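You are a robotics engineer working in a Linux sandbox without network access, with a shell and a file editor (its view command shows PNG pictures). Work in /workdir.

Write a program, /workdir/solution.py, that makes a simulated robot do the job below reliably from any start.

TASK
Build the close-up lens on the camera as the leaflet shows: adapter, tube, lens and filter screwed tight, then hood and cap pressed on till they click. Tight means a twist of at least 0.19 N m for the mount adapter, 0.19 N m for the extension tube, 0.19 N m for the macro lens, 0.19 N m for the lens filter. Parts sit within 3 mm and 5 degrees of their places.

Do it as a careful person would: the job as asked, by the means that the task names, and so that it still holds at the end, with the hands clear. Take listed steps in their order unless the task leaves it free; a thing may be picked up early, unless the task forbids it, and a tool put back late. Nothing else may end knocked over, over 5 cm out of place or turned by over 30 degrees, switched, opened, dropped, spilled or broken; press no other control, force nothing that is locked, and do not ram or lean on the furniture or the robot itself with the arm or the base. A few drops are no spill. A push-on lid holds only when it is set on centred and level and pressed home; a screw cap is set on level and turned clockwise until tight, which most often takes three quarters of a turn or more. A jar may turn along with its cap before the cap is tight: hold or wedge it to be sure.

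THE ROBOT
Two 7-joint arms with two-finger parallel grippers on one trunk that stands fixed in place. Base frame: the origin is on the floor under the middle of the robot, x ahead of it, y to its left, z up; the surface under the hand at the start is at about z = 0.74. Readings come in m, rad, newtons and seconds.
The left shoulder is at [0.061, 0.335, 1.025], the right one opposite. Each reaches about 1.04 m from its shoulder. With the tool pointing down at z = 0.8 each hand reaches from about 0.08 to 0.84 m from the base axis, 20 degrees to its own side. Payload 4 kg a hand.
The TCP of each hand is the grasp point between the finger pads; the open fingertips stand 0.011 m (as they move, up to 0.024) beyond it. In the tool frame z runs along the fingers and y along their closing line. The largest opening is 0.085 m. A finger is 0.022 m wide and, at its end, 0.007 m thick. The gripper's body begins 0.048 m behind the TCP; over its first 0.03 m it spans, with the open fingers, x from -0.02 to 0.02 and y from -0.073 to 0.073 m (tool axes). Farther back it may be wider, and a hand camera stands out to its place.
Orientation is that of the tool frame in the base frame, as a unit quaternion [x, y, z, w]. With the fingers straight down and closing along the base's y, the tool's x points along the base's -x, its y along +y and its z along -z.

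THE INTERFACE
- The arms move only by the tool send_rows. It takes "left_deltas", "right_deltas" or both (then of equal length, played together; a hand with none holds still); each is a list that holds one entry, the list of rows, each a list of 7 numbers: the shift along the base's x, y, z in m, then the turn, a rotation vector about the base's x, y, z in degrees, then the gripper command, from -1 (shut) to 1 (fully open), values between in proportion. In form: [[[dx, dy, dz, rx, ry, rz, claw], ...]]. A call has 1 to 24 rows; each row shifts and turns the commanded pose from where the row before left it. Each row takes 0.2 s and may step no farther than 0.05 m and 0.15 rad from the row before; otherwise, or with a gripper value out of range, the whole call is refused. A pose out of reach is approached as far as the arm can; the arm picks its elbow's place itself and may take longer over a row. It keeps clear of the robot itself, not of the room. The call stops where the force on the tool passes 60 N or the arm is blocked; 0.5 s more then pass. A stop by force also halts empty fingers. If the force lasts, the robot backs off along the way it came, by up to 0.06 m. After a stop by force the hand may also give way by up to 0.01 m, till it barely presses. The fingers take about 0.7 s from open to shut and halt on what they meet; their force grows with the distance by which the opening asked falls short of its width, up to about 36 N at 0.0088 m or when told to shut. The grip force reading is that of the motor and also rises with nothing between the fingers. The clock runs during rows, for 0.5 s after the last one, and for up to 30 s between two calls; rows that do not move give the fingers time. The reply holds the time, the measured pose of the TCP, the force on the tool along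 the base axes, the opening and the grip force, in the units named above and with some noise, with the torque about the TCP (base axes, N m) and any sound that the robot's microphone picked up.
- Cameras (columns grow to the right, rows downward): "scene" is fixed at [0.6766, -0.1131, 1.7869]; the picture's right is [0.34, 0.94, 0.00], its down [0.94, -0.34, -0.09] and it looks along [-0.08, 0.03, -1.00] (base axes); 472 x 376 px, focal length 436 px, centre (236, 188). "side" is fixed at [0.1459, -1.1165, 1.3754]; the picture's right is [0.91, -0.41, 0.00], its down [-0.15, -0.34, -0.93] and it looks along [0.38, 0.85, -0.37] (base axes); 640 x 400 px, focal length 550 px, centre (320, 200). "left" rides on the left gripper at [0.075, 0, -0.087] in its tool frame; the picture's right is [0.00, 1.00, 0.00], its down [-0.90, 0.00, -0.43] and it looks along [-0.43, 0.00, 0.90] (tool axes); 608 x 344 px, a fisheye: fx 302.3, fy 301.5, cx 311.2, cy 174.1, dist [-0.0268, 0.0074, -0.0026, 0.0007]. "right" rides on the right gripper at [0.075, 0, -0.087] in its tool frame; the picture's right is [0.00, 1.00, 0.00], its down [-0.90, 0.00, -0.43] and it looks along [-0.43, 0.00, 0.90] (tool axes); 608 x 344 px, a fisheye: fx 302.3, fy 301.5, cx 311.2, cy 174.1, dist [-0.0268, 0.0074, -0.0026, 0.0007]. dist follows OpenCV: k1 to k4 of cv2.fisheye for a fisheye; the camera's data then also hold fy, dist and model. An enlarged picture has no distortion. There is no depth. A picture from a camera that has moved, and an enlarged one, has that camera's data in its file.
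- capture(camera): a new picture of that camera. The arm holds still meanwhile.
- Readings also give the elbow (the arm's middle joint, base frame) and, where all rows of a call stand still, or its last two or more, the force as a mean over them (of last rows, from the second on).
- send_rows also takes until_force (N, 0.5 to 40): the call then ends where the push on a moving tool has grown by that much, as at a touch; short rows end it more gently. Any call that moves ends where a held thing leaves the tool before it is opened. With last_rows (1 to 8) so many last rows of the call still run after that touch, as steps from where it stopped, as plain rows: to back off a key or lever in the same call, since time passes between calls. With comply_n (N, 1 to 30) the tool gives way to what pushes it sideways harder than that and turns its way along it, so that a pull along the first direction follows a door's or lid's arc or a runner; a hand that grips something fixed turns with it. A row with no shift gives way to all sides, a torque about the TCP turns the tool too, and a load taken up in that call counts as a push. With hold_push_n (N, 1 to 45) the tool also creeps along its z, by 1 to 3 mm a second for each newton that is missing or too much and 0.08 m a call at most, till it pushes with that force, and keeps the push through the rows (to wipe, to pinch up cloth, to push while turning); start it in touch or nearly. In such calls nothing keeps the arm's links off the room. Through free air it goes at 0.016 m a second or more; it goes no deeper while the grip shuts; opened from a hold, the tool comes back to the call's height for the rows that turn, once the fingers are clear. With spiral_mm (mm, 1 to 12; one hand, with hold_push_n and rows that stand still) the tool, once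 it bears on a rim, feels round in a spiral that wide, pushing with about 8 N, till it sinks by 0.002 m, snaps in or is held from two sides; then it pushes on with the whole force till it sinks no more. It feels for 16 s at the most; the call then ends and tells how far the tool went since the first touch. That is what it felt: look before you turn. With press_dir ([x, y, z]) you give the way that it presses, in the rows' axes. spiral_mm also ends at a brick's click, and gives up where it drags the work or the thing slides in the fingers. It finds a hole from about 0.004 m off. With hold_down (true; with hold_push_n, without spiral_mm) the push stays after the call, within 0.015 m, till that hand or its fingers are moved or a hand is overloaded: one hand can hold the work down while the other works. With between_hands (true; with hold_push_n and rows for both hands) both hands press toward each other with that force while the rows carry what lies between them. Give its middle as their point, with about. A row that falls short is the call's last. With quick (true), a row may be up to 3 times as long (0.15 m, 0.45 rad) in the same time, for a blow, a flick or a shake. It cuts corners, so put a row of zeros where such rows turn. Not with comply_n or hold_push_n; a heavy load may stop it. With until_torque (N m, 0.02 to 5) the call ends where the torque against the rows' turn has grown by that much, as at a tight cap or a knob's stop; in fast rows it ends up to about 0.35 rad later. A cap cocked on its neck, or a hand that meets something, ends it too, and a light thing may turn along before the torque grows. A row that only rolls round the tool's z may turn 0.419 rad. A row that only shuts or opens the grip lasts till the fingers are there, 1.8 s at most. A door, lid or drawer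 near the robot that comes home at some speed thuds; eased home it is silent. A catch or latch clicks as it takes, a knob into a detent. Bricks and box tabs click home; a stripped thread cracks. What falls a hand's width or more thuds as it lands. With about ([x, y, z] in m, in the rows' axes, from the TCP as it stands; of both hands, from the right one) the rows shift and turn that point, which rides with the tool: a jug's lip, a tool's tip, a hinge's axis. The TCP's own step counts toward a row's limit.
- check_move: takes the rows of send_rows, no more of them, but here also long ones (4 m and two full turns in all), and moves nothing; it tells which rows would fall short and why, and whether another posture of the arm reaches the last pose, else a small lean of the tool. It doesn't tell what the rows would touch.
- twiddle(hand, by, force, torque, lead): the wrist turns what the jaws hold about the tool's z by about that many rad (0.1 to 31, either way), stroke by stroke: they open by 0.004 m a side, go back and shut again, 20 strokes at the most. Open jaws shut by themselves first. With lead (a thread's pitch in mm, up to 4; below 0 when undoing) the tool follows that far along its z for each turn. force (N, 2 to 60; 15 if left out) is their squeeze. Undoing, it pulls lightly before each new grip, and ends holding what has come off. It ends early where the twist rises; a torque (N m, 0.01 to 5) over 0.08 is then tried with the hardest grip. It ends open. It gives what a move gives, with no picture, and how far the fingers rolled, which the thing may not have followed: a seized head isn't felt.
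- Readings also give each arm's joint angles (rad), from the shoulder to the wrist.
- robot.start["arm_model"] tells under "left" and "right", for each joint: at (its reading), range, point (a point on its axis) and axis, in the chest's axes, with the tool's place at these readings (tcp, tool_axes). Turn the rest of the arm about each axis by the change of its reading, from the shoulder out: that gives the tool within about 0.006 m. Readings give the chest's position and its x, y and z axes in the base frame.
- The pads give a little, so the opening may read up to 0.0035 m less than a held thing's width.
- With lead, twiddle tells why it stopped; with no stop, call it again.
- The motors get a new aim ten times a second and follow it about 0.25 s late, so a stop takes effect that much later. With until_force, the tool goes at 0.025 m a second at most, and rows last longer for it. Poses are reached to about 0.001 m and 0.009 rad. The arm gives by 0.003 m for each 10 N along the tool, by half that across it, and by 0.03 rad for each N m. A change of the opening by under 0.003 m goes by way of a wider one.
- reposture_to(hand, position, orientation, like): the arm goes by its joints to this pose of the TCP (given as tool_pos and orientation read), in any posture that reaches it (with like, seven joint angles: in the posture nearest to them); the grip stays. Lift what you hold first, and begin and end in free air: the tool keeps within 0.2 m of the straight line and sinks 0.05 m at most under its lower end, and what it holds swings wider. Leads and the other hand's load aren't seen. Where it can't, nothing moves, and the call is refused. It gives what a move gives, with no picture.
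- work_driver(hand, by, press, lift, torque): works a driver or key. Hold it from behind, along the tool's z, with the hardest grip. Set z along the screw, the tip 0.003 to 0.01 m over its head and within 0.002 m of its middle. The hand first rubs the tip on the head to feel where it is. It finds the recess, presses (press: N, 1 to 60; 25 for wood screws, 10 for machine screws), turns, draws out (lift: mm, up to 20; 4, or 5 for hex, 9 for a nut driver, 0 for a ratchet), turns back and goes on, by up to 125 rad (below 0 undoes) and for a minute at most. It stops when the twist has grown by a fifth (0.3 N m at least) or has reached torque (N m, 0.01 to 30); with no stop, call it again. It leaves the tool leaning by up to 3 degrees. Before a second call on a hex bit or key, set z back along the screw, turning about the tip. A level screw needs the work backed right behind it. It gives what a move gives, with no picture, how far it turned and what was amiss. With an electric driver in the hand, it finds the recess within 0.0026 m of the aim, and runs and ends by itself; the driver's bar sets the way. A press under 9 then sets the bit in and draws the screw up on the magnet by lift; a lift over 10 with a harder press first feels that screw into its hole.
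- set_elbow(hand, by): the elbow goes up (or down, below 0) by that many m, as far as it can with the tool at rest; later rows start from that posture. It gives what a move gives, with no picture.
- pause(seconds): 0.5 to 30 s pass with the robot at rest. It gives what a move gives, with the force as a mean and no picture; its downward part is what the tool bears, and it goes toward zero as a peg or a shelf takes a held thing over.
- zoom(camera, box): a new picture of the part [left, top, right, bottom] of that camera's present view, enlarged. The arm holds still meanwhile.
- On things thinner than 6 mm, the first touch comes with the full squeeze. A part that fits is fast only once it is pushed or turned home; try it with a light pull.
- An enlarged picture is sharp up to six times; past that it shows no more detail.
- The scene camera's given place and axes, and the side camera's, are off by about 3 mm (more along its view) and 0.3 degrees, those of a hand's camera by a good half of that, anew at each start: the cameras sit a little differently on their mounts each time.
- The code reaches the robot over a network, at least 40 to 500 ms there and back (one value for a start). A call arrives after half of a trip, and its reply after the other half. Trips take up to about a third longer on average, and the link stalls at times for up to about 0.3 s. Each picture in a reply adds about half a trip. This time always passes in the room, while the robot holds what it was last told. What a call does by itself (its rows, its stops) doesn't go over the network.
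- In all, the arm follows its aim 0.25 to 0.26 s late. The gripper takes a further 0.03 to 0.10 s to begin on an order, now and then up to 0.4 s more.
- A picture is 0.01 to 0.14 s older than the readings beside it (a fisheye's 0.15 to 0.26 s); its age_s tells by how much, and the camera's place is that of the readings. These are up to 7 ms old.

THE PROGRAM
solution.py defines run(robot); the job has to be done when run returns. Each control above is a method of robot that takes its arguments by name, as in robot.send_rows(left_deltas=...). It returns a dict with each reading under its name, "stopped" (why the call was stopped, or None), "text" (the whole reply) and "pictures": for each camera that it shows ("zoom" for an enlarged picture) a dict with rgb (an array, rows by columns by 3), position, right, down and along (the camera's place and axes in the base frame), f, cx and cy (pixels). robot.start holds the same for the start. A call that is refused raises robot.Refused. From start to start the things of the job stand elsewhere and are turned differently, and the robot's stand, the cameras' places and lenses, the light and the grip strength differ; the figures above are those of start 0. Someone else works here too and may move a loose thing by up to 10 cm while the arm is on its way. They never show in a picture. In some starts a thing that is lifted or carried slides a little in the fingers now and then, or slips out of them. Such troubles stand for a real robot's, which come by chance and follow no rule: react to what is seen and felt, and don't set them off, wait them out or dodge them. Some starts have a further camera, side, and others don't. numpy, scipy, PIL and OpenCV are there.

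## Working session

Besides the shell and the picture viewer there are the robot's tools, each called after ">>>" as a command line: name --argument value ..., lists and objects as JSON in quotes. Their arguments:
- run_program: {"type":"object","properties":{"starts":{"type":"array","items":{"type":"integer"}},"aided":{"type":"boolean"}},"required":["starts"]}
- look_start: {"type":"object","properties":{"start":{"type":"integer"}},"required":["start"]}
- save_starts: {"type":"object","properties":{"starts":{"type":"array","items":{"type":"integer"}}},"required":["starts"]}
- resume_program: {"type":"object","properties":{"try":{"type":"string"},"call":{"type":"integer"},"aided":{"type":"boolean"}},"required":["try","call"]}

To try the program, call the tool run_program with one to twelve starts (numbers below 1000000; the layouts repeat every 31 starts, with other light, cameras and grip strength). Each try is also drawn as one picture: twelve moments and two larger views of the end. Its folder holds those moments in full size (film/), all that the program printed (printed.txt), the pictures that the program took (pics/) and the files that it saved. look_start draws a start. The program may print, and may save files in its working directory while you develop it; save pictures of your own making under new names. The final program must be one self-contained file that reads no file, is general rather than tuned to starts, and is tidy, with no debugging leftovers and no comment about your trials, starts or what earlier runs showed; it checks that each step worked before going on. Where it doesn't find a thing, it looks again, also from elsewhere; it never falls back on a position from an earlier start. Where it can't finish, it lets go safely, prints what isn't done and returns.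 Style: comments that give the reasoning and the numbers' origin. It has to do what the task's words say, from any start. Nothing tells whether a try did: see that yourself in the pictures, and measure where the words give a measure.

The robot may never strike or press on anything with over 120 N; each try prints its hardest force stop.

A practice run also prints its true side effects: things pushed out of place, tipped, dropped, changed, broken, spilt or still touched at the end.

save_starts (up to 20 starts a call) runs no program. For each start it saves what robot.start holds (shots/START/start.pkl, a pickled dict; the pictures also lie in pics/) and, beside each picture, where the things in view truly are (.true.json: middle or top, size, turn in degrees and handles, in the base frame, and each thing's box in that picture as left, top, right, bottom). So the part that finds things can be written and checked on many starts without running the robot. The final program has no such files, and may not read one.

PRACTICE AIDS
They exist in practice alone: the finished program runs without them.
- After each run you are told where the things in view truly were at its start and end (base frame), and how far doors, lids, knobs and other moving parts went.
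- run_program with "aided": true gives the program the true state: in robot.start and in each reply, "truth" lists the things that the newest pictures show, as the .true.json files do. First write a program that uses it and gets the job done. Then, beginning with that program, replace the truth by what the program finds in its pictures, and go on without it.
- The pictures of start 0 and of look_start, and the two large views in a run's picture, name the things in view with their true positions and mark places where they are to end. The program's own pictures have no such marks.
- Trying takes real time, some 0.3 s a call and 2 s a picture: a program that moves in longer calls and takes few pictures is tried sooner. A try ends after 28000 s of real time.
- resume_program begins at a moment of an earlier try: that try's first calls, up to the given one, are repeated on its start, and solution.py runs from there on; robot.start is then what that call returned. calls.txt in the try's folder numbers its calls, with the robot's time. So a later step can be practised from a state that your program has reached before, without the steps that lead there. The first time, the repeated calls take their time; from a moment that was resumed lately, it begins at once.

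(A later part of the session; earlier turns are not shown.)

```bash
cd /workdir && cat src/70_job.py
```

```text
# ------------------------------------------------------------------------------------------ job

TIGHT = 0.19           # N m, from the task
TWIST_NOISE = 0.025    # N m, the scatter of the wrist's reading
PRESSES = 12, 18, 24   # N: hood and cap mostly click under the first, and the pads slide soon after the last
SURE, SEEN = 0.55, 0.4    # quality of a fit that proves a part, and of one that confirms it


class Job:
    def __init__(self, robot):
        self.link = Link(robot)
        self.hands = [Hand(self.link, "left"), Hand(self.link, "right")]
        self.site = None
        self.bad_spots, self.bad_stances = [], []
        self.bumped = False           # something is not where it was thought to be
        self.stack_checked = False    # the stack has just been found anew by a free hand
        self.badly_set = False        # the part that is due sits on the stack, loose, but won't fasten

    def other(self, hand):
        return self.hands[hand is self.hands[0]]

    def nearer(self, point):
        """The free hand that is nearer to a point."""
        return min(self.hands, key=lambda hand: (bool(hand.part), length(point - hand.shoulder)))

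    def park(self):
        heights = self.site.height_map() if self.site else HeightMap(np.full(HeightMap.SHAPE, TABLE, np.float32))
        for hand in sorted(self.hands, key=lambda hand: hand.position[2]):
            hand.park(heights)

    def go_to(self, stances, out=HOVER):
        """Bring a hand `out` from the first stance that its arm can really get to; return that stance."""
        heights = self.site.height_map()
        for stance in stances[:4] + stances[4:60:4]:
            hand = stance.hand
            if not self.other(hand).part:
                self.other(hand).park(heights)
            way = hand.way_to((stance.position + out * stance.exit, stance.rotation), heights,
                              [(stance.position, stance.rotation)])
            if way:
                hand.opening = hand.opening if hand.part else stance.opening
                hand.follow(way)
                return stance
        raise Setback("no way found for the arm")

    # Finding things

    def board_in_scene(self):
        self.park()
        for _ in range(3):
            board = find_board(Picture(self.link.call("capture", camera="scene")["pictures"]["scene"]))
            if board:
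                return board
        raise Setback("the board is not to be seen")

    def stack_in(self, pictures, within, shift):
        """The pose of the stack's top part in pictures, if it is `within` of its place, or None."""
        top = self.site.top_part
        home, offsets = self.site.home(top), np.arange(-within, within + MM, 6 * MM)
        pose, quality = best_fit(top, [Pose(home.middle + [x, y, 0]) for x in offsets for y in offsets],
                                 pictures, shift, 0.5)
        return pose if quality > SEEN else None

    def find_stack_anew(self):
        """The board is not fixed, so it may have been moved: look for it, then for the stack on it."""
        site = self.site
        site.place_board(*self.board_in_scene())
        pose = self.stack_in(self.two_views(site.home(site.top_part).middle, 60 * MM), 12 * MM, [3 * MM, 3 * MM, MM])
        if not pose:
            raise Setback(f"the {site.top_part.name} is not to be seen at its place")
        site.centre, self.stack_checked = pose.middle[:2], True

    def calibrate(self, hand):
        """Find where the hand's camera really sits. Its error turns with the hand, while the mount
        stays, so pictures of the mount from four sides tell the two apart."""
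        rows, values, heights = [], [], self.site.height_map()
        hand.camera_error = np.zeros(3)
        for side in np.array([(-1, -1, 0), (1, -1, 0), (1, 1, 0), (-0.3, 1, 0)]) * [1, hand.side, 1]:
            home = self.site.home(MOUNT)
            self.go_to(viewpoints(hand, home.middle, 70 * MM * UP, side, heights))
            picture = hand.look(home.middle, 55 * MM)
            seen = self.stack_in([picture], 12 * MM, 3 * MM)
            if seen:
                sight = unit(seen.middle - picture.eye)
                weight = np.eye(3) - 0.8 * np.outer(sight, sight)    # distance is told less well than direction
                rows.append(weight @ np.c_[AHEAD, LEFT, -hand.rotation])
                values.append(weight @ (seen.middle - home.middle[2] * UP))
        if len(rows) < 3:
            raise Setback("the camera's mount is not to be seen")
        solution, squares, *_ = np.linalg.lstsq(np.concatenate(rows), np.concatenate(values), rcond=None)
        if squares[0] > (2 * MM) ** 2:
            raise Setback("the views of the camera's mount disagree")
        self.site.centre, hand.camera_error = solution[:2], solution[2:]

    def prepare(self):
        self.site = Site(*self.board_in_scene())
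        for hand in self.hands:
            self.calibrate(hand)

    def without_stack(self, picture):
        for part in [MOUNT] + self.site.built:
            picture.hide(part.skin(self.site.home(part)))
        return picture

    def survey(self, ruled_out=(), wide=False):
        """Find all loose parts roughly, in overlapping strips of pictures across the table."""
        middle, heights, pictures = self.site.from_board([0, 0]), self.site.height_map(), []
        for hand in self.hands:
            for y in (0.07, 0.21, 0.35, 0.49)[:3 + wide]:
                target = np.array([middle[0] - 0.05 - 0.04 * wide, middle[1] + hand.side * y, BOARD])
                target[:2] += RANDOM.uniform(-0.015, 0.015, 2)    # so that no survey is like the last
                self.go_to(viewpoints(hand, target, np.array([-0.025, 0, 0.3]), -hand.side * LEFT, heights))
                # These two squares of the fisheye's picture lie clear of the fingers.
                pictures += [self.without_stack(hand.zoom([left, 0, left + 210, 210])) for left in (114, 298)]
        reach = np.array([(-0.4, -0.62), (0.25, 0.62)] if wide else [(-0.3, -0.42), (0.2, 0.42)])
        found = search(self.site, PARTS[len(self.site.built):], pictures, *middle + reach, 0.5 * MM,
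                       ruled_out=ruled_out)
        self.site.loose.update({part: pose for part, (pose, _) in found.items()})
        self.bumped = False
        # A doubtful find would stand in the way of later plans, so it gets a closer look at once.
        for part, (pose, quality) in found.items():
            if quality < 0.5 and part is not self.site.due:
                self.site.loose[part] = self.inspect(part, pose)
                if not self.site.loose[part]:
                    del self.site.loose[part]

    def two_views(self, target, radius):
        """Pictures of a ball around the target from two sides, past the stack."""
        heights, hand = self.site.height_map(), self.nearer(target)
        across = np.cross(UP, np.r_[target[:2] - self.site.centre, 0] + 0.02 * AHEAD)
        across = turn(UP, RANDOM.uniform(-15, 15)) @ across
        pictures = []
        for side in sorted((across, -across), key=lambda side: -side @ hand.rotation[:, 0]):
            self.go_to(viewpoints(hand, target, (0.04 + 1.3 * radius) * UP, side, heights))
            pictures.append(hand.look(target, radius))
        return pictures

    def inspect(self, part, guess):
        """The exact pose of a part that is thought to lie near a guess, or None."""
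        pictures = self.two_views(guess.middle, 65 * MM)
        if length(guess.middle[:2] - self.site.centre) > 40 * MM:
            pictures = [self.without_stack(picture) for picture in pictures]
        # Parts of one colour compete, so that the hood is not taken for the tube.
        alike = [other for other in PARTS[len(self.site.built):] if other.colour == part.colour]
        found = search(self.site, alike, pictures, guess.middle[:2] - 47 * MM, guess.middle[:2] + 47 * MM, 0.35 * MM,
                       levels=[guess.middle[2] - part.drop(guess.axis)])
        pose, quality = max(found.pop(part, (guess, 0)), settle(part, [guess], pictures, 0.35 * MM),
                            key=lambda result: result[1])
        if quality < SURE or any(rival > quality and overlap(part, pose, other, at)
                                 for other, (at, rival) in found.items()):
            return None
        return fit(part, pose, pictures, 1.5 * MM, 3.0)[0]

    def locate(self, part):
        """The exact pose of a part. It is looked for where it was last, then near there, then all
        over the board, on the stack and farther out."""
        loose, ruled_out = self.site.loose, []
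        for attempt in range(8):
            guess = loose.get(part)
            pose = guess and self.inspect(part, guess)
            if pose:
                loose[part] = pose
                return pose
            if guess:
                del loose[part]
            if guess and attempt == 0:
                pictures = [self.without_stack(picture) for picture in self.two_views(guess.middle, 0.16)]
                found = search(self.site, PARTS[len(self.site.built):], pictures, guess.middle[:2] - 0.12,
                               guess.middle[:2] + 0.12, 0.5 * MM)
                loose.update({part: found[part][0]} if part in found else {})
            elif attempt == 3:
                loose[part], ruled_out = self.site.home(part, part.proud), []
            else:
                ruled_out += [(part, guess.middle)] if guess else []
                self.survey(ruled_out, wide=attempt > 3)
        raise Hopeless(f"the {part.name} is nowhere to be seen")

    # Handling parts

    def approach(self, stance, part, pose):
        """From where it hovers, bring the open fingers round a part, and see that it has not been
        moved meanwhile. Returns the part's pose as last seen."""
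        hand, seen = stance.hand, pose
        for _ in range(2):
            seen, quality = fit(part, seen, [hand.look(seen.middle, part.radius + part.height / 2 + 12 * MM)],
                                [2 * MM, 2 * MM, 0.3 * MM], 1.0)
            if quality < SEEN or length(seen.middle - pose.middle) > 4 * MM:
                raise Setback(f"the {part.name} is no longer where it was")
            if length(stance.position + seen.middle - pose.middle - hand.position) > MM:
                hand.creep(stance.position + seen.middle - pose.middle, stance.rotation)
        return seen

    def grasp(self, hand, part):
        hand.set_opening(0)
        if not hand.spans(part):
            raise Setback(f"the {part.name} is not squarely between the fingers")

    def pick_up(self, part, pose):
        site = self.site
        if site.threaded_on_handle(pose):
            raise Hopeless(f"the {part.name} is threaded on a post of the board's handle and cannot come off")
        ways = pickups(site, self.hands, part, pose, site.height_map([part]), free_spot(site, self.bad_spots),
                       self.bad_stances)
        if not ways:
            return self.make_room(part, pose)
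        stance = self.go_to(ways)
        hand = stance.hand
        self.bad_stances.append(stance)
        pose = self.approach(stance, part, pose)
        self.grasp(hand, part)
        self.bad_stances.pop()
        hand.part, hand.grip = part, pose.into(*hand.pose)
        del site.loose[part]
        slide = site.way_out(part, pose)
        try:
            for shift in ([] if slide is None else [1.5 * MM * UP, slide]) + [20 * MM * stance.exit]:
                hand.creep(hand.aim + shift)
        except Bump:    # it is caught on something, and must not be dragged along
            site.loose[part] = hand.grip.out_of(*hand.pose)
            self.bad_stances.append(stance)
            hand.let_go(stance.opening)
            raise
        self.badly_set = False
        hand.follow([(hand.aim + (HOVER - 20 * MM) * stance.exit, hand.rotation)], 15 * MM)

    def make_room(self, part, pose):
        """Pick up the part that lies nearest to one that cannot be gripped."""
        near = sorted((length(at.middle - pose.middle), PARTS.index(other)) for other, at in self.site.loose.items()
                      if other is not part and PARTS.index(other) > PARTS.index(part))
        if not near or near[0][0] > 0.12:
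            raise Setback(f"there is no room to grip the {part.name}")
        self.pick_up(PARTS[near[0][1]], self.locate(PARTS[near[0][1]]))

    def measure_grip(self, hand):
        """See how the part sits in the hand; it may have slid. Returns whether it was seen well."""
        part, held = hand.part, hand.grip.out_of(*hand.pose)
        pictures = [hand.look(held.middle, part.radius + part.height / 2 + 15 * MM)]
        pose, quality = fit(part, held, pictures, 2 * MM, 4.0)
        if quality < SURE or length(pose.middle - held.middle) > 1.5 * MM:
            # Between flat pads it can only shift along them and turn about the closing line.
            x, y, z = hand.rotation.T
            guesses = [Pose(held.middle + a * MM * x + b * MM * z, turn(y, c) @ held.axis)
                       for a, b, c in itertools.product((-6, 0, 6), (-4, 2, 8), (-18, 0, 18))]
            pose, quality = best_fit(part, [pose] + guesses, pictures, 3 * MM, 8.0)
        if quality > SEEN:
            hand.grip = pose.into(*hand.pose)
        return quality > SEEN

    def deliver(self, hand):
        """Take the part in this hand one step nearer to its place."""
        part, spot = hand.part, free_spot(self.site, self.bad_spots)
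        self.measure_grip(hand)
        plan = deliveries(self.site, hand, part, hand.grip, spot, self.site.height_map())
        if not plan:
            raise Setback(f"there is nowhere to put the {part.name}")
        _, name, goal, ways = plan
        if name == "other hand":
            self.hand_over(hand)
        elif name == "stack":
            self.set_in(self.go_to(list(self.with_view_of_stack(ways))))
        else:
            self.bad_spots.append(spot)
            self.set_down(self.go_to(ways), goal)
            self.bad_spots.pop()

    def with_view_of_stack(self, ways):
        """These stances, each to be approached from where the camera sees the stack's top rim past the
        fingers and the part in them."""
        hand, heights, top = ways[0].hand, self.site.height_map(), self.site.top_part
        rim = self.site.home(top).middle + circles([(top.radius, top.height / 2)], 24)[0]
        exits = np.r_[[UP], circles([(0.5, 1), (1.1, 1), (1.6, 0.8)], 8)[0]]
        skin = hand.skin()
        screens = unit(skin[skin[:, 2] > -48 * MM] - CAMERA)
        for way in ways:
            positions = way.position + HOVER * exits
            sights = unit((rim - positions[:, None]) @ way.rotation - CAMERA)
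            right, down, along = np.moveaxis(sights @ CAMERA_AXES.T, 2, 0)
            seen = ((sights @ screens.T).max(2) < np.cos(0.06)) & (np.hypot(right / 1.5, down) < 0.5 * along)
            path = np.linspace(positions, way.position + 22 * MM * UP, 5)
            gaps = heights.gap(placed(skin, path, way.rotation), 5 * MM)
            cost = (10 * (0.8 - np.minimum(seen.mean(1), 0.8)) + length(exits) + hand.strain(positions, way.rotation)
                    + 100 * ((gaps[0] < HEADROOM) | (gaps.min(0) < 5 * MM)))
            yield way._replace(exit=exits[cost.argmin()])

    def set_in(self, stance):
        """Measure part and stack from one place, so that the camera's error drops out, and set the part in."""
        hand, site = stance.hand, self.site
        part, top = hand.part, site.top_part
        self.measure_grip(hand)
        picture = hand.look(site.home(top).middle, top.radius + top.height / 2 + 15 * MM)
        picture.hide(placed(part.skin(hand.grip), *hand.pose))
        seen = self.stack_in([picture], 0, [2 * MM, 2 * MM, 0.4 * MM])
        if seen:
            site.centre = seen.middle[:2]
        elif not self.stack_checked:
            self.find_stack_anew()
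            return
        self.stack_checked = False
        self.set_down(stance, site.home(part, part.proud), tries=3)

    def set_down(self, stance, goal, tries=1):
        """Lower the part in the hand on to the goal until it touches, and let go. A socket leaves 0.6 mm
        of play and a move may miss by more; the part then stops 2 mm early, on the rim."""
        hand, part = stance.hand, stance.hand.part
        rotation = swing(stance.rotation @ hand.grip.axis, goal.axis) @ stance.rotation
        position = goal.middle - rotation @ hand.grip.middle
        hand.creep(position + 22 * MM * UP, rotation)
        for _ in range(tries):
            hand.creep(position + 8 * MM * UP, rotation)
            # The stop comes 0.25 s late; at 1 mm a row that adds 4 N.
            hand.follow([(position - 4 * MM * UP, rotation)], MM, until_force=3)
            if hand.position[2] < position[2] + 1.4 * MM:
                break
        self.site.loose[part] = hand.grip.out_of(*hand.pose)
        hand.let_go(stance.opening)
        hand.creep(hand.aim + 15 * MM * unit(UP - 0.999 * rotation[:, 1] * rotation[2, 1]))

    def hand_over(self, giver):
        """Turn a part over: one hand holds it out sideways, and the other takes it by the socket."""
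        part, taker = giver.part, self.other(giver)
        goal = Pose([0.45, 0, 0.97], -giver.side * LEFT)    # midway between the arms, before the stack
        rotations = [frame(goal.axis, side).T @ frame(giver.grip.axis) for side in (UP, -UP)]
        self.go_to([Stance(0, giver, goal.middle - r @ giver.grip.middle, r, 0, 0 * UP) for r in rotations])
        self.measure_grip(giver)
        held = giver.grip.out_of(*giver.pose)
        grip = Pose([0, 0, fingertip(2 * part.radius) + max(7 * MM, part.height - 25 * MM) - part.height / 2], -UP)
        across = np.cross(held.axis, np.cross(giver.rotation[:, 1], held.axis))
        rotations = [frame(held.axis, side).T @ frame(grip.axis) for side in sorted((across, -across), key=lambda v: v[0])]
        stance = self.go_to([Stance(0, taker, held.middle - r @ grip.middle, r, 2 * part.radius + 20 * MM, held.axis)
                             for r in rotations], 80 * MM)
        leaving, away = taker, held.axis
        try:
            taker.creep(stance.position, stance.rotation)
            giver.check_load()
            self.grasp(taker, part)
            taker.part, taker.grip = part, grip
            leaving, away = giver, -giver.rotation[:, 2]
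        finally:
            leaving.let_go(2 * part.radius + 20 * MM)
            leaving.follow([(leaving.position + 0.09 * away, leaving.rotation)], 20 * MM)
            leaving.park(self.site.height_map())

    # Fastening

    def seated(self, part, pose, within):
        """Whether a part stands level in the one below, less than `within` over its final place."""
        offset = pose.middle - self.site.home(part).middle
        return length(offset[:2]) < 2.5 * MM and -2 * MM < offset[2] < within and pose.tilt < 4

    def straddle(self, part, pose):
        """Bring the nearer hand's open fingers round a seated part, upright, with the wrist free to turn."""
        hand = self.nearer(pose.middle)
        # The fingertips stay 3 mm or more over the rim of the part below.
        tips = max(SPIGOT + (3 if part.height > 15 * MM else 2) * MM, part.height - 22 * MM)
        grip = Pose([0, 0, fingertip(2 * part.radius) + tips - part.height / 2], -UP)
        positions, rotations = tool_poses(grip, Pose(pose.middle))
        rolls = hand.posture(positions, rotations)[2]
        stance = self.go_to(cheapest_first(Stance(abs(roll - 160), hand, p, r, 2 * part.radius + 14 * MM, UP)
                                           for roll, p, r in zip(rolls, positions, rotations)), 40 * MM)
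        self.approach(stance, part, pose)
        return hand

    def screw(self, hand, part, pose):
        """Run the thread down, and tighten it in small measured steps."""
        rolled = 0.0
        for _ in range(2):    # a call does 16 of the 19 rad at most
            reply = hand.act("twiddle", by=16, force=15, torque=0.25, lead=PITCH / MM)
            rolled += float(reply.get("fingers rolled", 0))
            hand.opening = 2 * part.radius + 14 * MM
            if reply["stopped"]:
                break
        if "twist" not in (reply["stopped"] or ""):
            self.badly_set = not reply["stopped"]
            raise Setback(f"the {part.name} has not come tight: {reply['stopped'] or 'it turns freely'}")
        if pose.middle[2] - PITCH * rolled / (2 * np.pi) > self.site.home(part).middle[2] + 1.6 * MM:
            hand.act("twiddle", by=-rolled - 1, force=15, lead=-PITCH / MM)
            self.badly_set = True
            raise Setback(f"the {part.name} jammed in its thread and was undone")
        self.grasp(hand, part)
        # At the thread's end the twist grows by 0.02 N m a degree; the pads slip at 0.3 N m or more.
        twists = []
        for _ in range(25):
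            hand.send([hand.row(twist=-2 * UP)] + [hand.row()] * 3)
            twists = twists[-3:] + [hand.reading("moment")[2]]
            if np.mean(twists) > TIGHT + 4 * TWIST_NOISE / np.sqrt(len(twists)):
                return
        raise Setback(f"the {part.name} took only {np.mean(twists):.2f} N m")

    def clicked(self, part):
        return not part.screwed and self.link.latched > sum(not below.screwed for below in self.site.built)

    def press(self, hand, part, _):
        """Press the part home till it clicks. It is not pulled at, since a few newtons undo the latch."""
        self.grasp(hand, part)
        for force in PRESSES:
            hand.send([hand.row()] * 6, hold_push_n=force)
            if self.clicked(part):
                return
        self.badly_set = True
        raise Setback(f"the {part.name} has not clicked in")

    def fasten(self, part, pose):
        """Screw or press a seated part home, and see that it stands at its final height."""
        if not self.clicked(part):    # the touch that sets a lid in may be enough
            hand = self.straddle(part, pose)
            try:
                (self.screw if part.screwed else self.press)(hand, part, pose)
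            finally:
                hand.let_go(2 * part.radius + 14 * MM)
            hand.creep(hand.aim + 15 * MM * UP)
            pose = self.locate(part)
        if not (self.seated(part, pose, 1.5 * MM) and (part.screwed or self.clicked(part))):
            raise Setback(f"the {part.name} is not all the way down")
        self.site.built.append(part)
        self.site.centre = self.site.loose.pop(part).middle[:2]

    # The whole

    def step(self, part):
        """Do the next thing that brings a part nearer to being fastened."""
        holder = next((hand for hand in self.hands if hand.part), None)
        if holder:
            self.deliver(holder)
            return
        if self.bumped:
            self.survey()
        pose = self.locate(part)
        for other in self.site.in_the_way():
            self.locate(other)
            if other in self.site.in_the_way():
                self.pick_up(other, self.site.loose[other])
                return
        if self.seated(part, pose, part.proud + 1.8 * MM) and not self.badly_set:
            self.fasten(part, pose)
        else:
            self.pick_up(part, pose)

    def recover(self):
        """Open fingers that have shut on nothing useful, and get them out from among the things."""
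        for hand in self.hands:
            width = hand.reading("grip_width")
            if not hand.part and hand.opening < width - 3 * MM:
                hand.let_go(width + 12 * MM)
            if hand.position[2] < OVER_LOOSE_PARTS + 25 * MM:
                hand.follow([(hand.position + 30 * MM * UP, hand.rotation)], 10 * MM, until_force=10)

    def attempt(self, action):
        for step in (action, self.recover):
            try:
                step()
                return
            except Setback as setback:
                print("Setback:", setback)
                self.bumped |= isinstance(setback, Bump)

    def keep_trying(self, action, done, tries):
        for _ in range(tries):
            self.attempt(action)
            if done():
                return
        raise Hopeless("too many setbacks")

    def build(self):
        self.keep_trying(self.prepare, lambda: self.site and all(h.camera_error.any() for h in self.hands), 4)
        for part in PARTS:
            self.site.due = part
            self.keep_trying(lambda: self.step(part), lambda: part in self.site.built, 16)
            print(f"The {part.name} is on.")

    def finish(self):
        """Put down whatever is still held, and take the hands away."""
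        for hand in self.hands * 3:
            if hand.part:
                self.site.due = None
                self.attempt(lambda: self.deliver(hand))
        self.attempt(self.park)


def run(robot):
    job = Job(robot)
    try:
        job.build()
    except Hopeless as reason:
        built = job.site.built if job.site else []
        print(f"Stopped: {reason}. Not done:", ", ".join(part.name for part in PARTS if part not in built))
    job.finish()
```

```bash
cd /workdir && cat src/20_vision.py src/30_site.py src/40_search.py
```

```text
# ------------------------------------------------------------------------------------- pictures

FAINT = 0.014    # an edge whose brightness changes by this share per pixel counts half


def outline_weights(points, tangents, eye):
    """Weights (mean 1) under which rims that fall together in a view count once, and all directions
    about alike. Without them any straight edge would pass for a ring seen from its side."""
    rays = unit(points - eye)
    normals = unit(np.cross(rays, tangents))
    distance = length(points - eye).mean()
    parallel = (normals @ normals.T) ** 2
    together = ((np.abs(normals @ rays.T) < 0.8 * MM / distance) & (parallel > 0.8)
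                & (rays @ rays.T > np.cos(6 * MM / distance)))
    weights = 1 / together.sum(1)
    weights /= np.square(np.square(parallel)) @ weights + 0.1 * weights.sum()
    return weights / weights.mean()


class Picture:
    """A picture without distortion, and a mask of the pixels that must not be used."""

    def __init__(self, shot, correction=0.0):
        self.smooth = cv2.GaussianBlur(np.asarray(shot["rgb"], np.float32), (0, 0), 0.9)
        self.eye = np.array(shot["position"], float) + correction
        lens = np.array([[shot["f"], 0, shot["cx"]], [0, shot["f"], shot["cy"]], [0, 0, 1]])
        self.matrix = lens @ np.array([shot["right"], shot["down"], shot["along"]], float)
        self.usable = np.zeros(self.smooth.shape[:2], np.uint8)
        self.usable[3:-3, 3:-3] = 1

    def project(self, points):
        q = (points - self.eye) @ self.matrix.T
        return q[..., :2] / np.maximum(q[..., 2:], 1e-3)

    def shows(self, point):
        pixel = self.project(point)
        return (pixel > 0).all() and (pixel < self.usable.shape[::-1]).all()

    def on_level(self, pixels, z):
        """The points at height z that show at these pixels."""
        rays = np.c_[pixels, np.ones(len(pixels))] @ np.linalg.inv(self.matrix).T
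        return self.eye + rays * (z - self.eye[2]) / np.minimum(rays[:, 2:], -0.01)

    def hide(self, points):
        """Mask what a convex thing with these points covers."""
        hull = cv2.convexHull(self.project(points).astype(np.int32))
        cv2.fillConvexPoly(self.usable, hull, 0)
        cv2.polylines(self.usable, [hull], True, 0, 7)

    @staticmethod
    def sample(image, pixels):
        values = cv2.remap(image, pixels.reshape(len(pixels), -1, 2).astype(np.float32), None, cv2.INTER_LINEAR)
        return values.reshape(pixels.shape[:-1] + image.shape[2:])

    def crossings(self, points, tangents, reach):
        """Look for edges on a line across each usable point of a model's outline.

        Returns the points, the directions in space in which a shift shows, and for the eight best
        edges on each line the shift (m) that would bring the point there and a strength (0 to 1)."""
        pixels = self.project(points)
        keep = self.sample(self.usable, pixels[:, None])[:, 0] > 0
        keep &= np.abs((unit(points - self.eye) * tangents).sum(1)) < 0.95
        if keep.sum() < 8:
            return None
        weights = outline_weights(points, tangents, self.eye)[keep]
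        points, tangents, pixels = points[keep], tangents[keep], pixels[keep]
        normals = unit(np.cross(points - self.eye, tangents))
        along = unit(self.project(points + 0.1 * MM * tangents) - pixels)
        across = np.c_[-along[:, 1], along[:, 0]]
        scale = ((self.project(points + 0.1 * MM * normals) - pixels) * across).sum(1) / (0.1 * MM)
        typical = np.median(np.abs(scale))
        steps = np.arange(-int(reach * typical) - 6, int(reach * typical) + 7)
        width = max(1.0, 0.35 * MM * typical)
        strip = self.sample(self.smooth, pixels[:, None, None] + steps[:, None, None] * across[:, None, None]
                            + width * np.arange(-2, 3)[:, None] * along[:, None, None])
        line = strip.mean(2)
        change = length(line[:, 2:] - line[:, :-2]) / 2
        # An edge that runs askew also changes along the outline; that share does not count.
        askew = length(strip[:, 1:-1, 3:].mean(2) - strip[:, 1:-1, :2].mean(2)) / (3 * width)
        contrast = (np.maximum(change - askew, 0) / np.sqrt(3) / (line[:, 1:-1].mean(2) + 40))[:, 1:-1]
        before, here, after = change[:, :-2], change[:, 1:-1], change[:, 2:]
        strength = ((here > before) & (here >= after)) * contrast ** 2 / (contrast ** 2 + FAINT ** 2)
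        peak = steps[2:-2] + 0.5 * (before - after) / np.minimum(before - 2 * here + after, -1e-6)
        best = np.argsort(-strength, 1)[:, :8]
        return (points, normals, weights, np.take_along_axis(peak, best, 1) / scale[:, None],
                np.take_along_axis(strength, best, 1) * weights[:, None])


def fit(part, guess, pictures, shift=3 * MM, tilt=6.0, blur=0.3 * MM, count=48):
    """Fit a part's rims to the pictures' edges, near a guess that is good to about shift and tilt.

    Returns the pose and its quality: the share of the outline that lies within blur of an edge."""
    spread = np.r_[np.broadcast_to(shift, 3), np.radians([tilt, tilt])]
    sides = frame(guess.axis)[:2]
    state, pose, quality = np.zeros(5), guess, 0.0
    pictures = [picture for picture in pictures if picture.shows(guess.middle)]
    for wide in (1.0, 0.35):
        reach = wide * (2 * spread[:3].max() + spread[3] * part.radius) + 3 * blur
        found = [picture.crossings(*part.edges(pose, picture.eye, count), reach) for picture in pictures]
        if not any(found):
            return guess, 0.0
        points, normals, weights, shifts, strengths = map(np.concatenate, zip(*filter(None, found)))
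        lever = np.c_[normals, np.cross(points - pose.middle, normals) @ sides.T]
        rows = np.arange(len(points))

        # Rims lie close together, so plain descent can lock on the wrong one. A population of
        # poses is narrowed down first, on ever sharper tables of the edges along each line.
        best, scatter = np.zeros((1, 5)), np.diag((wide * spread) ** 2)
        for soft in np.geomspace(max(reach / 8, blur), max(reach / 24, blur), 3):
            grid = np.arange(-reach, reach, soft / 2)
            table = (strengths[:, None] * np.exp(-0.5 * ((grid[:, None] - shifts[:, None]) / soft) ** 2)).max(2)
            table -= 0.5 * table.mean(1, keepdims=True)
            table[:, [0, -1]] = 0
            for _ in range(3):
                noise = RANDOM.standard_normal((300, 5)) @ np.linalg.cholesky(scatter).T
                tried = np.r_[best, best[RANDOM.integers(len(best), size=300)] + noise]
                at = np.clip((tried @ lever.T + reach) / (soft / 2) + 0.5, 0, len(grid) - 1).astype(int)
                score = table[rows, at].mean(1) - 0.01 * (((state + tried) / spread) ** 2).sum(1)
                best = tried[np.argsort(-score)[:20]]
                scatter = 0.6 * np.cov(best.T) + np.diag((0.04 * wide * spread) ** 2)

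        # Least squares on the nearest edges then gives the last tenths of a millimetre.
        step = best[0]
        for _ in range(6):
            errors = shifts - (lever @ step)[:, None]
            match = strengths * np.exp(-0.5 * (errors / blur) ** 2)
            weight = match.max(1) / blur ** 2 / len(points)
            pull = lever.T @ (weight * errors[rows, match.argmax(1)]) - 0.002 * (state + step) / spread ** 2
            step = step + np.linalg.solve((lever.T * weight) @ lever + np.diag(0.002 / spread ** 2), pull)
        state = state + step
        pose = Pose(guess.middle + state[:3], Rotation.from_rotvec(state[3:] @ sides).apply(guess.axis))
        quality = match.max(1).sum() / max(weights.sum(), 2.5 * count)
    return pose, quality


def best_fit(part, guesses, *arguments, **options):
    """The best (pose, quality) that `fit` reaches from any of several guesses."""
    return max((fit(part, guess, *arguments, **options) for guess in guesses), key=lambda result: result[1])


# ------------------------------------------------------------------------------------ workplace

TABLE = 0.74                  # from the task
BOARD = TABLE + 11 * MM       # this and the sizes below were measured in pictures from two sides
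STACK_TOPS = dict(zip([MOUNT] + PARTS, BOARD + MM * np.array([45, 59.2, 87.2, 145.6, 154.5, 180.3, 189.3])))
MOUNT_ON_BOARD = np.array([-4 * MM, 0.0])
OVER_LOOSE_PARTS = BOARD + 75 * MM    # clears a standing lens, wherever someone may have put it

# What stands fast on the board, in mm from its middle: x from, x to, y from, y to, height over the table.
BOARD_BLOCKS = [(-120, 120, -300, 300, 11),    # the board
                (-54, 54, -62, 86, 22),        # the camera's cradle
                (-35, 41, -50, 75, 51),        # its body
                (41, 55, -38, 68, 47),         # its prism and dials
                (-35, 28, 55, 75, 60)]         # its grip
HANDLES = [(-45, 45, -291.5, -284.5, 42), (-45, 45, 284.5, 291.5, 42)]
RESTING_LEVELS = TABLE + MM * np.array([0, 11, 51])    # table, board, camera
LEAFLET_FOOT, LEAFLET_SLOPE = 180 * MM, 1.4    # it leans back from behind the board
SIDE_CLUTTER, CLUTTER_HEIGHT = 430 * MM, 120 * MM    # other things lie beyond the board's ends


class HeightMap:
    """The height of whatever stands on the table, on a grid of 1 mm."""

    CORNER, SHAPE = np.array([0.15, -0.8]), (950, 1600)
    MARGINS = np.array([1, 2.5, 5, 10]) * MM

    def __init__(self, heights):
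        self.heights, self.widened = heights, {}

    @classmethod
    def cells(cls, points):
        return tuple(np.clip((points[..., i] - cls.CORNER[i]) / MM + 0.5, 0, cls.SHAPE[i] - 1).astype(int)
                     for i in (0, 1))

    def gaps(self, points, margins):
        """For each margin, the least height of the points (last axis but one) over all that is within it."""
        index = np.ravel_multi_index(self.cells(points), self.SHAPE)
        for margin in set(margins) - set(self.widened):
            disc = cv2.getStructuringElement(cv2.MORPH_ELLIPSE, (2 * int(margin / MM + 0.5) + 1,) * 2)
            self.widened[margin] = cv2.dilate(self.heights, disc)
        return [(points[..., 2] - self.widened[margin].take(index)).min(-1) for margin in margins]

    def gap(self, points, margin):
        return self.gaps(points, [margin])[0]

    def room(self, points):
        """The widest margin that the points keep; downward, 1 mm and a third of it will do."""
        return np.max([margin * (gap > MM + margin / 3)
                       for margin, gap in zip(self.MARGINS, self.gaps(points, self.MARGINS))], 0)


class Site:
    """What is known of the workplace: the board, the parts fastened so far and the loose ones."""

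    def __init__(self, middle, heading):
        self.place_board(middle, heading)
        self.built = []
        self.loose = {}
        self.due = None    # the part that is to go on the stack next

    def place_board(self, middle, heading):
        self.axes = turn(UP, heading)[:2, :2]
        self.centre = middle + self.axes @ MOUNT_ON_BOARD    # the axis of the mount and of the stack

    def on_board(self, xy):
        return (xy - self.centre) @ self.axes + MOUNT_ON_BOARD

    def from_board(self, xy):
        return (np.asarray(xy) - MOUNT_ON_BOARD) @ self.axes.T + self.centre

    def home(self, part, raised=0.0):
        """The pose of the mount, or of a part once it is fastened."""
        return Pose([*self.centre, STACK_TOPS[part] - part.height / 2 + raised])

    @property
    def top_part(self):
        return self.built[-1] if self.built else MOUNT

    def handle_rods(self):
        """The corners of the bar and the two posts of each handle."""
        for x0, x1, y0, y1, top in HANDLES:
            for xs, zs in (((x0, x1), (top - 7, top)), ((x0, x0 + 7), (11, top)), ((x1 - 7, x1), (11, top))):
                corners = MM * np.array(list(itertools.product(xs, (y0, y1), zs)))
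                yield np.c_[self.from_board(corners[:, :2]), TABLE + corners[:, 2]]

    def way_out(self, part, pose):
        """The level shift that takes a part out from under a handle, or None if it can be lifted."""
        x, y = self.on_board(part.skin(pose)[:, :2]).T / MM
        for x0, x1, y0, y1, top in HANDLES:
            if pose.middle[2] < TABLE + (top - 7) * MM and ((x > x0) & (x < x1) & (y > y0 - 2) & (y < y1 + 2)).any():
                shift = min(y1 + 8 - y.min(), y0 - 8 - y.max(), key=abs)
                return np.r_[self.axes @ [0, shift * MM], 0]
        return None

    def threaded_on_handle(self, pose):
        """Whether a ring that lies like this has one of the handles' posts through its bore."""
        return any(length(rod.mean(0) - pose.middle) < 17 * MM for rod in self.handle_rods() if rod[:, 2].min() < BOARD + MM)

    def in_the_way(self):
        """The loose parts that lie where the fingers need room to work on the stack."""
        skins = {part: part.skin(pose) for part, pose in self.loose.items() if part is not self.due}
        return [part for part, skin in skins.items() if (
            (length(skin[:, :2] - self.centre) < 50 * MM) & (skin[:, 2] > STACK_TOPS[self.top_part])).any()]

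    def height_map(self, without=(), certain=False):
        """The heights of everything but the parts in `without`.

        With `certain`, only what no part can be inside of: no handles, no guesses about the surroundings."""
        x = HeightMap.CORNER[0] + MM * np.arange(HeightMap.SHAPE[0])[:, None]
        y = HeightMap.CORNER[1] + MM * np.arange(HeightMap.SHAPE[1])
        middle = self.from_board([0, 0])
        surroundings = np.maximum(np.clip((x - middle[0] - LEAFLET_FOOT) * LEAFLET_SLOPE, 0, 0.27),
                                  (np.abs(y - middle[1]) > SIDE_CLUTTER) * CLUTTER_HEIGHT)
        heights = (TABLE + surroundings * (not certain)).astype(np.float32)
        for x0, x1, y0, y1, height in BOARD_BLOCKS + ([] if certain else HANDLES):
            corners = self.from_board(MM * np.array([(x0, y0), (x1, y0), (x1, y1), (x0, y1)]))
            cv2.fillConvexPoly(heights, np.column_stack(HeightMap.cells(corners)[::-1]).astype(np.int32),
                               TABLE + height * MM)
        things = [(part, self.home(part)) for part in [MOUNT] + self.built]
        for part, pose in things + [item for item in self.loose.items() if item[0] not in without]:
            skin = part.skin(pose, 0.7 * MM)
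            np.maximum.at(heights, HeightMap.cells(skin), skin[:, 2])
        return HeightMap(heights)


def find_board(picture):
    """The middle and heading of the board, the one big green thing, or None."""
    white = np.percentile(picture.smooth.reshape(-1, 3), 85, axis=0)
    colour = picture.smooth / white + 0.03
    green = (colour[..., 1] > 1.08 * colour[..., 0]) & (colour[..., 1] > 0.98 * colour[..., 2])
    green = cv2.morphologyEx(green.astype(np.uint8), cv2.MORPH_OPEN, np.ones((5, 5), np.uint8))
    outlines, _ = cv2.findContours(green, cv2.RETR_EXTERNAL, cv2.CHAIN_APPROX_NONE)
    for outline in outlines:
        points = picture.on_level(outline[:, 0], BOARD)[:, :2]
        middle, sides, heading = cv2.minAreaRect(points.astype(np.float32))
        if np.abs(np.sort(sides) - [0.24, 0.6]).max() < 0.03:
            return np.array(middle), (heading + 90 * (sides[0] > sides[1]) + 90) % 180 - 90
    return None


# --------------------------------------------------------------------------------------- search

def search_axes():
    """Directions for a part's axis, about 12 degrees apart, with upright and lying among them."""
    axes = []
    for tilt in np.radians(np.linspace(0, 180, 15)):
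        around = np.linspace(0, 2 * np.pi, max(1, 4 * round(8 * np.sin(tilt))), endpoint=False)
        axes += [(np.sin(tilt) * np.cos(a), np.sin(tilt) * np.sin(a), np.cos(tilt)) for a in around]
    return np.array(axes)


class PlanView:
    """A picture's edges, seen from straight above on a grid of 2 mm and sorted by direction."""

    LEVEL, STEP, TILE = BOARD + 15 * MM, 2 * MM, 24

    def __init__(self, picture, low, high):
        """The grid covers what the picture shows of the area from low to high and its surroundings."""
        self.eye = picture.eye
        corners = np.array([(0, 0), (0, 1), (1, 0), (1, 1)]) * picture.usable.shape[::-1]
        shown, blank = picture.on_level(corners, self.LEVEL)[:, :2], (self.TILE + 2) * self.STEP
        self.corner = np.clip(shown.min(0), low - 0.1, high) - blank
        shape = (np.clip(shown.max(0), low, high + 0.1) + blank - self.corner) / self.STEP
        size = tuple(2 * int(n) for n in shape[::-1])
        warp = picture.matrix @ np.c_[[0, MM, 0], [MM, 0, 0], [*self.corner, self.LEVEL] - self.eye]
        rgb, usable = (cv2.warpPerspective(image, warp, size, flags=cv2.INTER_LINEAR | cv2.WARP_INVERSE_MAP)
                       for image in (picture.smooth, picture.usable))
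        usable = cv2.erode(usable, np.ones((5, 5), np.uint8))
        self.usable = cv2.blur(usable[::2, ::2].astype(np.float32), (39, 39))

        dx, dy = (cv2.Sobel(rgb, cv2.CV_32F, *order, scale=1 / 8) for order in ((0, 1), (1, 0)))
        xx, yy, xy = (cv2.transform(a * b, np.ones((1, 3)) / 3) for a, b in ((dx, dx), (dy, dy), (dx, dy)))
        change, normal = np.sqrt(xx + yy), 0.5 * np.arctan2(2 * xy, xx - yy)
        row, column = np.indices(change.shape, np.float32)
        crest = usable > 0
        for side in (-1, 1):
            crest &= change >= cv2.remap(change, column + side * np.sin(normal), row + side * np.cos(normal),
                                         cv2.INTER_LINEAR)
        contrast = change / (cv2.transform(rgb, np.ones((1, 3)) / 3) + 40)
        strength = crest * contrast ** 2 / (contrast ** 2 + FAINT ** 2)
        edges = []
        for direction in np.arange(8, dtype=np.float32) * np.pi / 8:
            near = cv2.dilate(strength * np.maximum(np.cos(2 * (normal - direction)), 0) ** 2, np.ones((3, 3)))
            edges.append(cv2.GaussianBlur(near, (0, 0), 0.8)[::2, ::2])
        edges = np.array(edges)
        clutter = np.array([cv2.blur(e, (7, 7)) for e in edges])

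        # Colours are judged against the white table. The board has red/green = 0.86 and
        # green/blue = 1.04; the cap reaches red/green = 2.4 and the filter green/blue = 1.7.
        white = np.percentile(picture.smooth[picture.usable > 0][::7], 85, axis=0)
        r, g, b = np.moveaxis(rgb[::2, ::2] / white + 0.03, 2, 0)
        red, gold = (r > 1.45 * g) & (g < 1.3 * b), (g > 1.25 * b) & (r > 1.3 * b)
        masks = {"red": red, "gold": gold, "black": (r + g + b < 1.3) & ~red & ~gold,
                 "silver": (r + g + b > 0.9) & (edges.max(0) > 0.25) & ~red & ~gold}
        self.windows, self.coloured = {}, {}
        for colour, mask in masks.items():
            mask = mask.astype(np.float32) * usable[::2, ::2]
            self.coloured[colour] = cv2.blur(mask, (31, 31))
            weighted = edges * (0.4 + 0.6 * cv2.dilate(mask, np.ones((3, 3)))) - 0.5 * clutter
            self.windows[colour] = np.lib.stride_tricks.sliding_window_view(
                (100 * weighted).astype(np.int8), (self.TILE, self.TILE), (1, 2))

    def flatten(self, points):
        """Where on the grid these points show."""
        along = (self.LEVEL - self.eye[2]) / (points[..., 2:] - self.eye[2])
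        return (self.eye[:2] + (points[..., :2] - self.eye[:2]) * along - self.corner) / self.STEP

    def tile(self, layer, middle):
        """The piece of a layer that lies behind the tile around this point."""
        row, column = np.clip(np.round(self.flatten(middle)).astype(int) - self.TILE // 2,
                              0, np.subtract(layer.shape, self.TILE))
        return layer[row:row + self.TILE, column:column + self.TILE]

    def match(self, colour, outlines, middles, axes):
        """How well each axis (first index) fits the edges at each place of the tile around middles."""
        towards = unit(self.eye - middles)
        strokes = outlines[np.round(angle(axes, towards) / 5).astype(int)].reshape(len(axes), -1, 3)
        ends = self.flatten(middles[:, None] + strokes @ frame(axes, towards))
        at, run = ends[:, 0::2], ends[:, 1::2] - ends[:, 0::2]
        direction = np.round(np.arctan2(run[..., 0], -run[..., 1]) * 8 / np.pi).astype(int) % 8
        windows = self.windows[colour]
        at = np.clip(np.round(at).astype(int) - self.TILE // 2, 0, np.subtract(windows.shape[1:3], 1))
        return windows[direction, at[..., 0], at[..., 1]].sum(1, dtype=np.int16) / np.float32(100 * at.shape[1])


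def search_outlines(part, count=56):
    """For every 5 degrees between axis and line of sight: short strokes along what shows of a part."""
    outlines = []
    for view in np.radians(np.arange(0, 181, 5)):
        sight = np.array([np.sin(view), 0, np.cos(view)])
        points, tangents = part.edges(Pose([0, 0, 0]), 0.45 * sight)
        share = np.cumsum(outline_weights(points, tangents, 0.45 * sight))
        chosen = np.searchsorted(share, (np.arange(count) + 0.5) / count * share[-1])
        outlines.append(np.stack([points[chosen], points[chosen] + MM * tangents[chosen]], 1))
    return np.array(outlines)


def guesses(ground, part, views, low, tiles, levels):
    """Rough poses of a part, the best first.

    Its outline, in every attitude and resting on each level that is near, is slid over all views
    at once. A flat picture of a part, as on the leaflet, cannot fit more than one of them."""
    axes, outlines = search_axes(), search_outlines(part)
    drops, found = part.drop(axes), []
    for tile in itertools.product(*map(range, tiles)):
        xy = low + (np.array(tile) + 0.5) * PlanView.TILE * PlanView.STEP
        row, column = HeightMap.cells(xy)
        near = ground.heights[max(row - 50, 0):row + 50, max(column - 50, 0):column + 50]
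        for level in [*levels, *(z for z in RESTING_LEVELS if (np.abs(near - z) < 0.1 * MM).sum() > 200)]:
            typical = np.array([*xy, level + 20 * MM])
            seeing = [view for view in views if view.tile(view.usable, typical).max() > 0.5]
            if not any(view.tile(view.coloured[part.colour], typical).max() > 0.07 for view in seeing):
                continue
            weight = 0.4 + sum(view.tile(view.usable, typical) for view in seeing)
            middles = np.c_[np.tile(xy, (len(axes), 1)), level + drops]
            # A quarter of the outline is enough to sort out most attitudes.
            rough = sum(view.match(part.colour, outlines[:, ::4], middles, axes) for view in seeing) / weight
            order = np.argsort(-rough.max((1, 2)))
            for sense in (1, -1):    # a ring looks much the same either way up, so both are kept
                few = order[sense * axes[order, 2] > -0.01][:16]
                score = sum(view.match(part.colour, outlines, middles[few], axes[few]) for view in seeing) / weight
                k, *at = np.unravel_index(score.argmax(), score.shape)
                shift = (np.array(at) - PlanView.TILE // 2) * PlanView.STEP
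                pose = Pose(middles[few[k]] + [*shift, 0], axes[few[k]])
                if ground.gap(part.skin(pose), 0) > -12 * MM:
                    found.append((score.max(), pose))
    found.sort(key=lambda guess: -guess[0])
    return [pose for score, pose in found if score > 0.35 * found[0][0]]


def overlap(part, pose, other, other_pose):
    """Whether two parts would reach more than 5 mm into each other."""
    points = part.skin(pose) - other_pose.middle
    along = points @ other_pose.axis
    inside = np.minimum(other.radius - np.sqrt(np.maximum(length(points) ** 2 - along ** 2, 0)),
                        other.height / 2 - np.abs(along))
    return inside.max() > 5 * MM or length(pose.middle - other_pose.middle) < 12 * MM


def settle(part, starts, pictures, blur):
    """The best (pose, quality) from some starts at one place, and from the poses that look like it."""
    def best_from(poses):
        return best_fit(part, poses, pictures, 4 * MM, 9.0, blur, count=32)

    pose, quality = best_from(starts)
    if quality < 0.25:
        return pose, quality
    likes = [pose, Pose(pose.middle + SPIGOT * pose.axis, -pose.axis)]
    if abs(pose.axis[2]) > 0.8:
        level = RESTING_LEVELS[np.abs(RESTING_LEVELS + part.height / 2 - pose.middle[2]).argmin()]
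        likes += [Pose([*pose.middle[:2], level + part.height / 2], sense * UP) for sense in (1, -1)]
    return max((pose, quality), best_from(likes), key=lambda r: r[1])


def search(site, parts, pictures, low, high, blur, levels=(), ruled_out=()):
    """Find parts between the corners low and high. Returns {part: (pose, quality)} of those found."""
    for picture in pictures:
        for rod in site.handle_rods():
            picture.hide(rod)
    tiles = np.ceil((high - low) / (PlanView.TILE * PlanView.STEP)).astype(int)
    views = [PlanView(picture, low, high) for picture in pictures]
    fixed = site.height_map(without=PARTS, certain=True)
    found = {}
    # The easy colours go first, and what they take is not offered to the others again.
    for colour in ("red", "gold", "black", "silver"):
        choices = []
        for part in (part for part in parts if part.colour == colour):
            places = []
            for guess in guesses(fixed, part, views, low, tiles, levels):
                if (any(overlap(part, guess, other, pose) for other, (pose, _) in found.items())
                        or any(other is part and length(guess.middle - at) < 15 * MM for other, at in ruled_out)):
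                    continue
                same = [place for place in places if length(guess.middle - place[0].middle) < 20 * MM]
                if same:
                    same[0].append(guess)
                elif len(places) < 4:
                    places.append([guess])
            results = [settle(part, place[:4], pictures, blur) for place in places]
            choices.append([(part, None, 0.0)] + [(part, pose, quality) for pose, quality in results
                                                  if quality > 0.3 and fixed.gap(part.skin(pose), 0) > -8 * MM])
        for choice in sorted(itertools.product(*choices), key=lambda choice: -sum(c[2] for c in choice)):
            placed = [(part, pose) for part, pose, _ in choice if pose]
            if not any(overlap(*a, *b) for a, b in itertools.combinations(placed, 2)):
                found.update((part, (pose, quality)) for part, pose, quality in choice if pose)
                break
    return found
```

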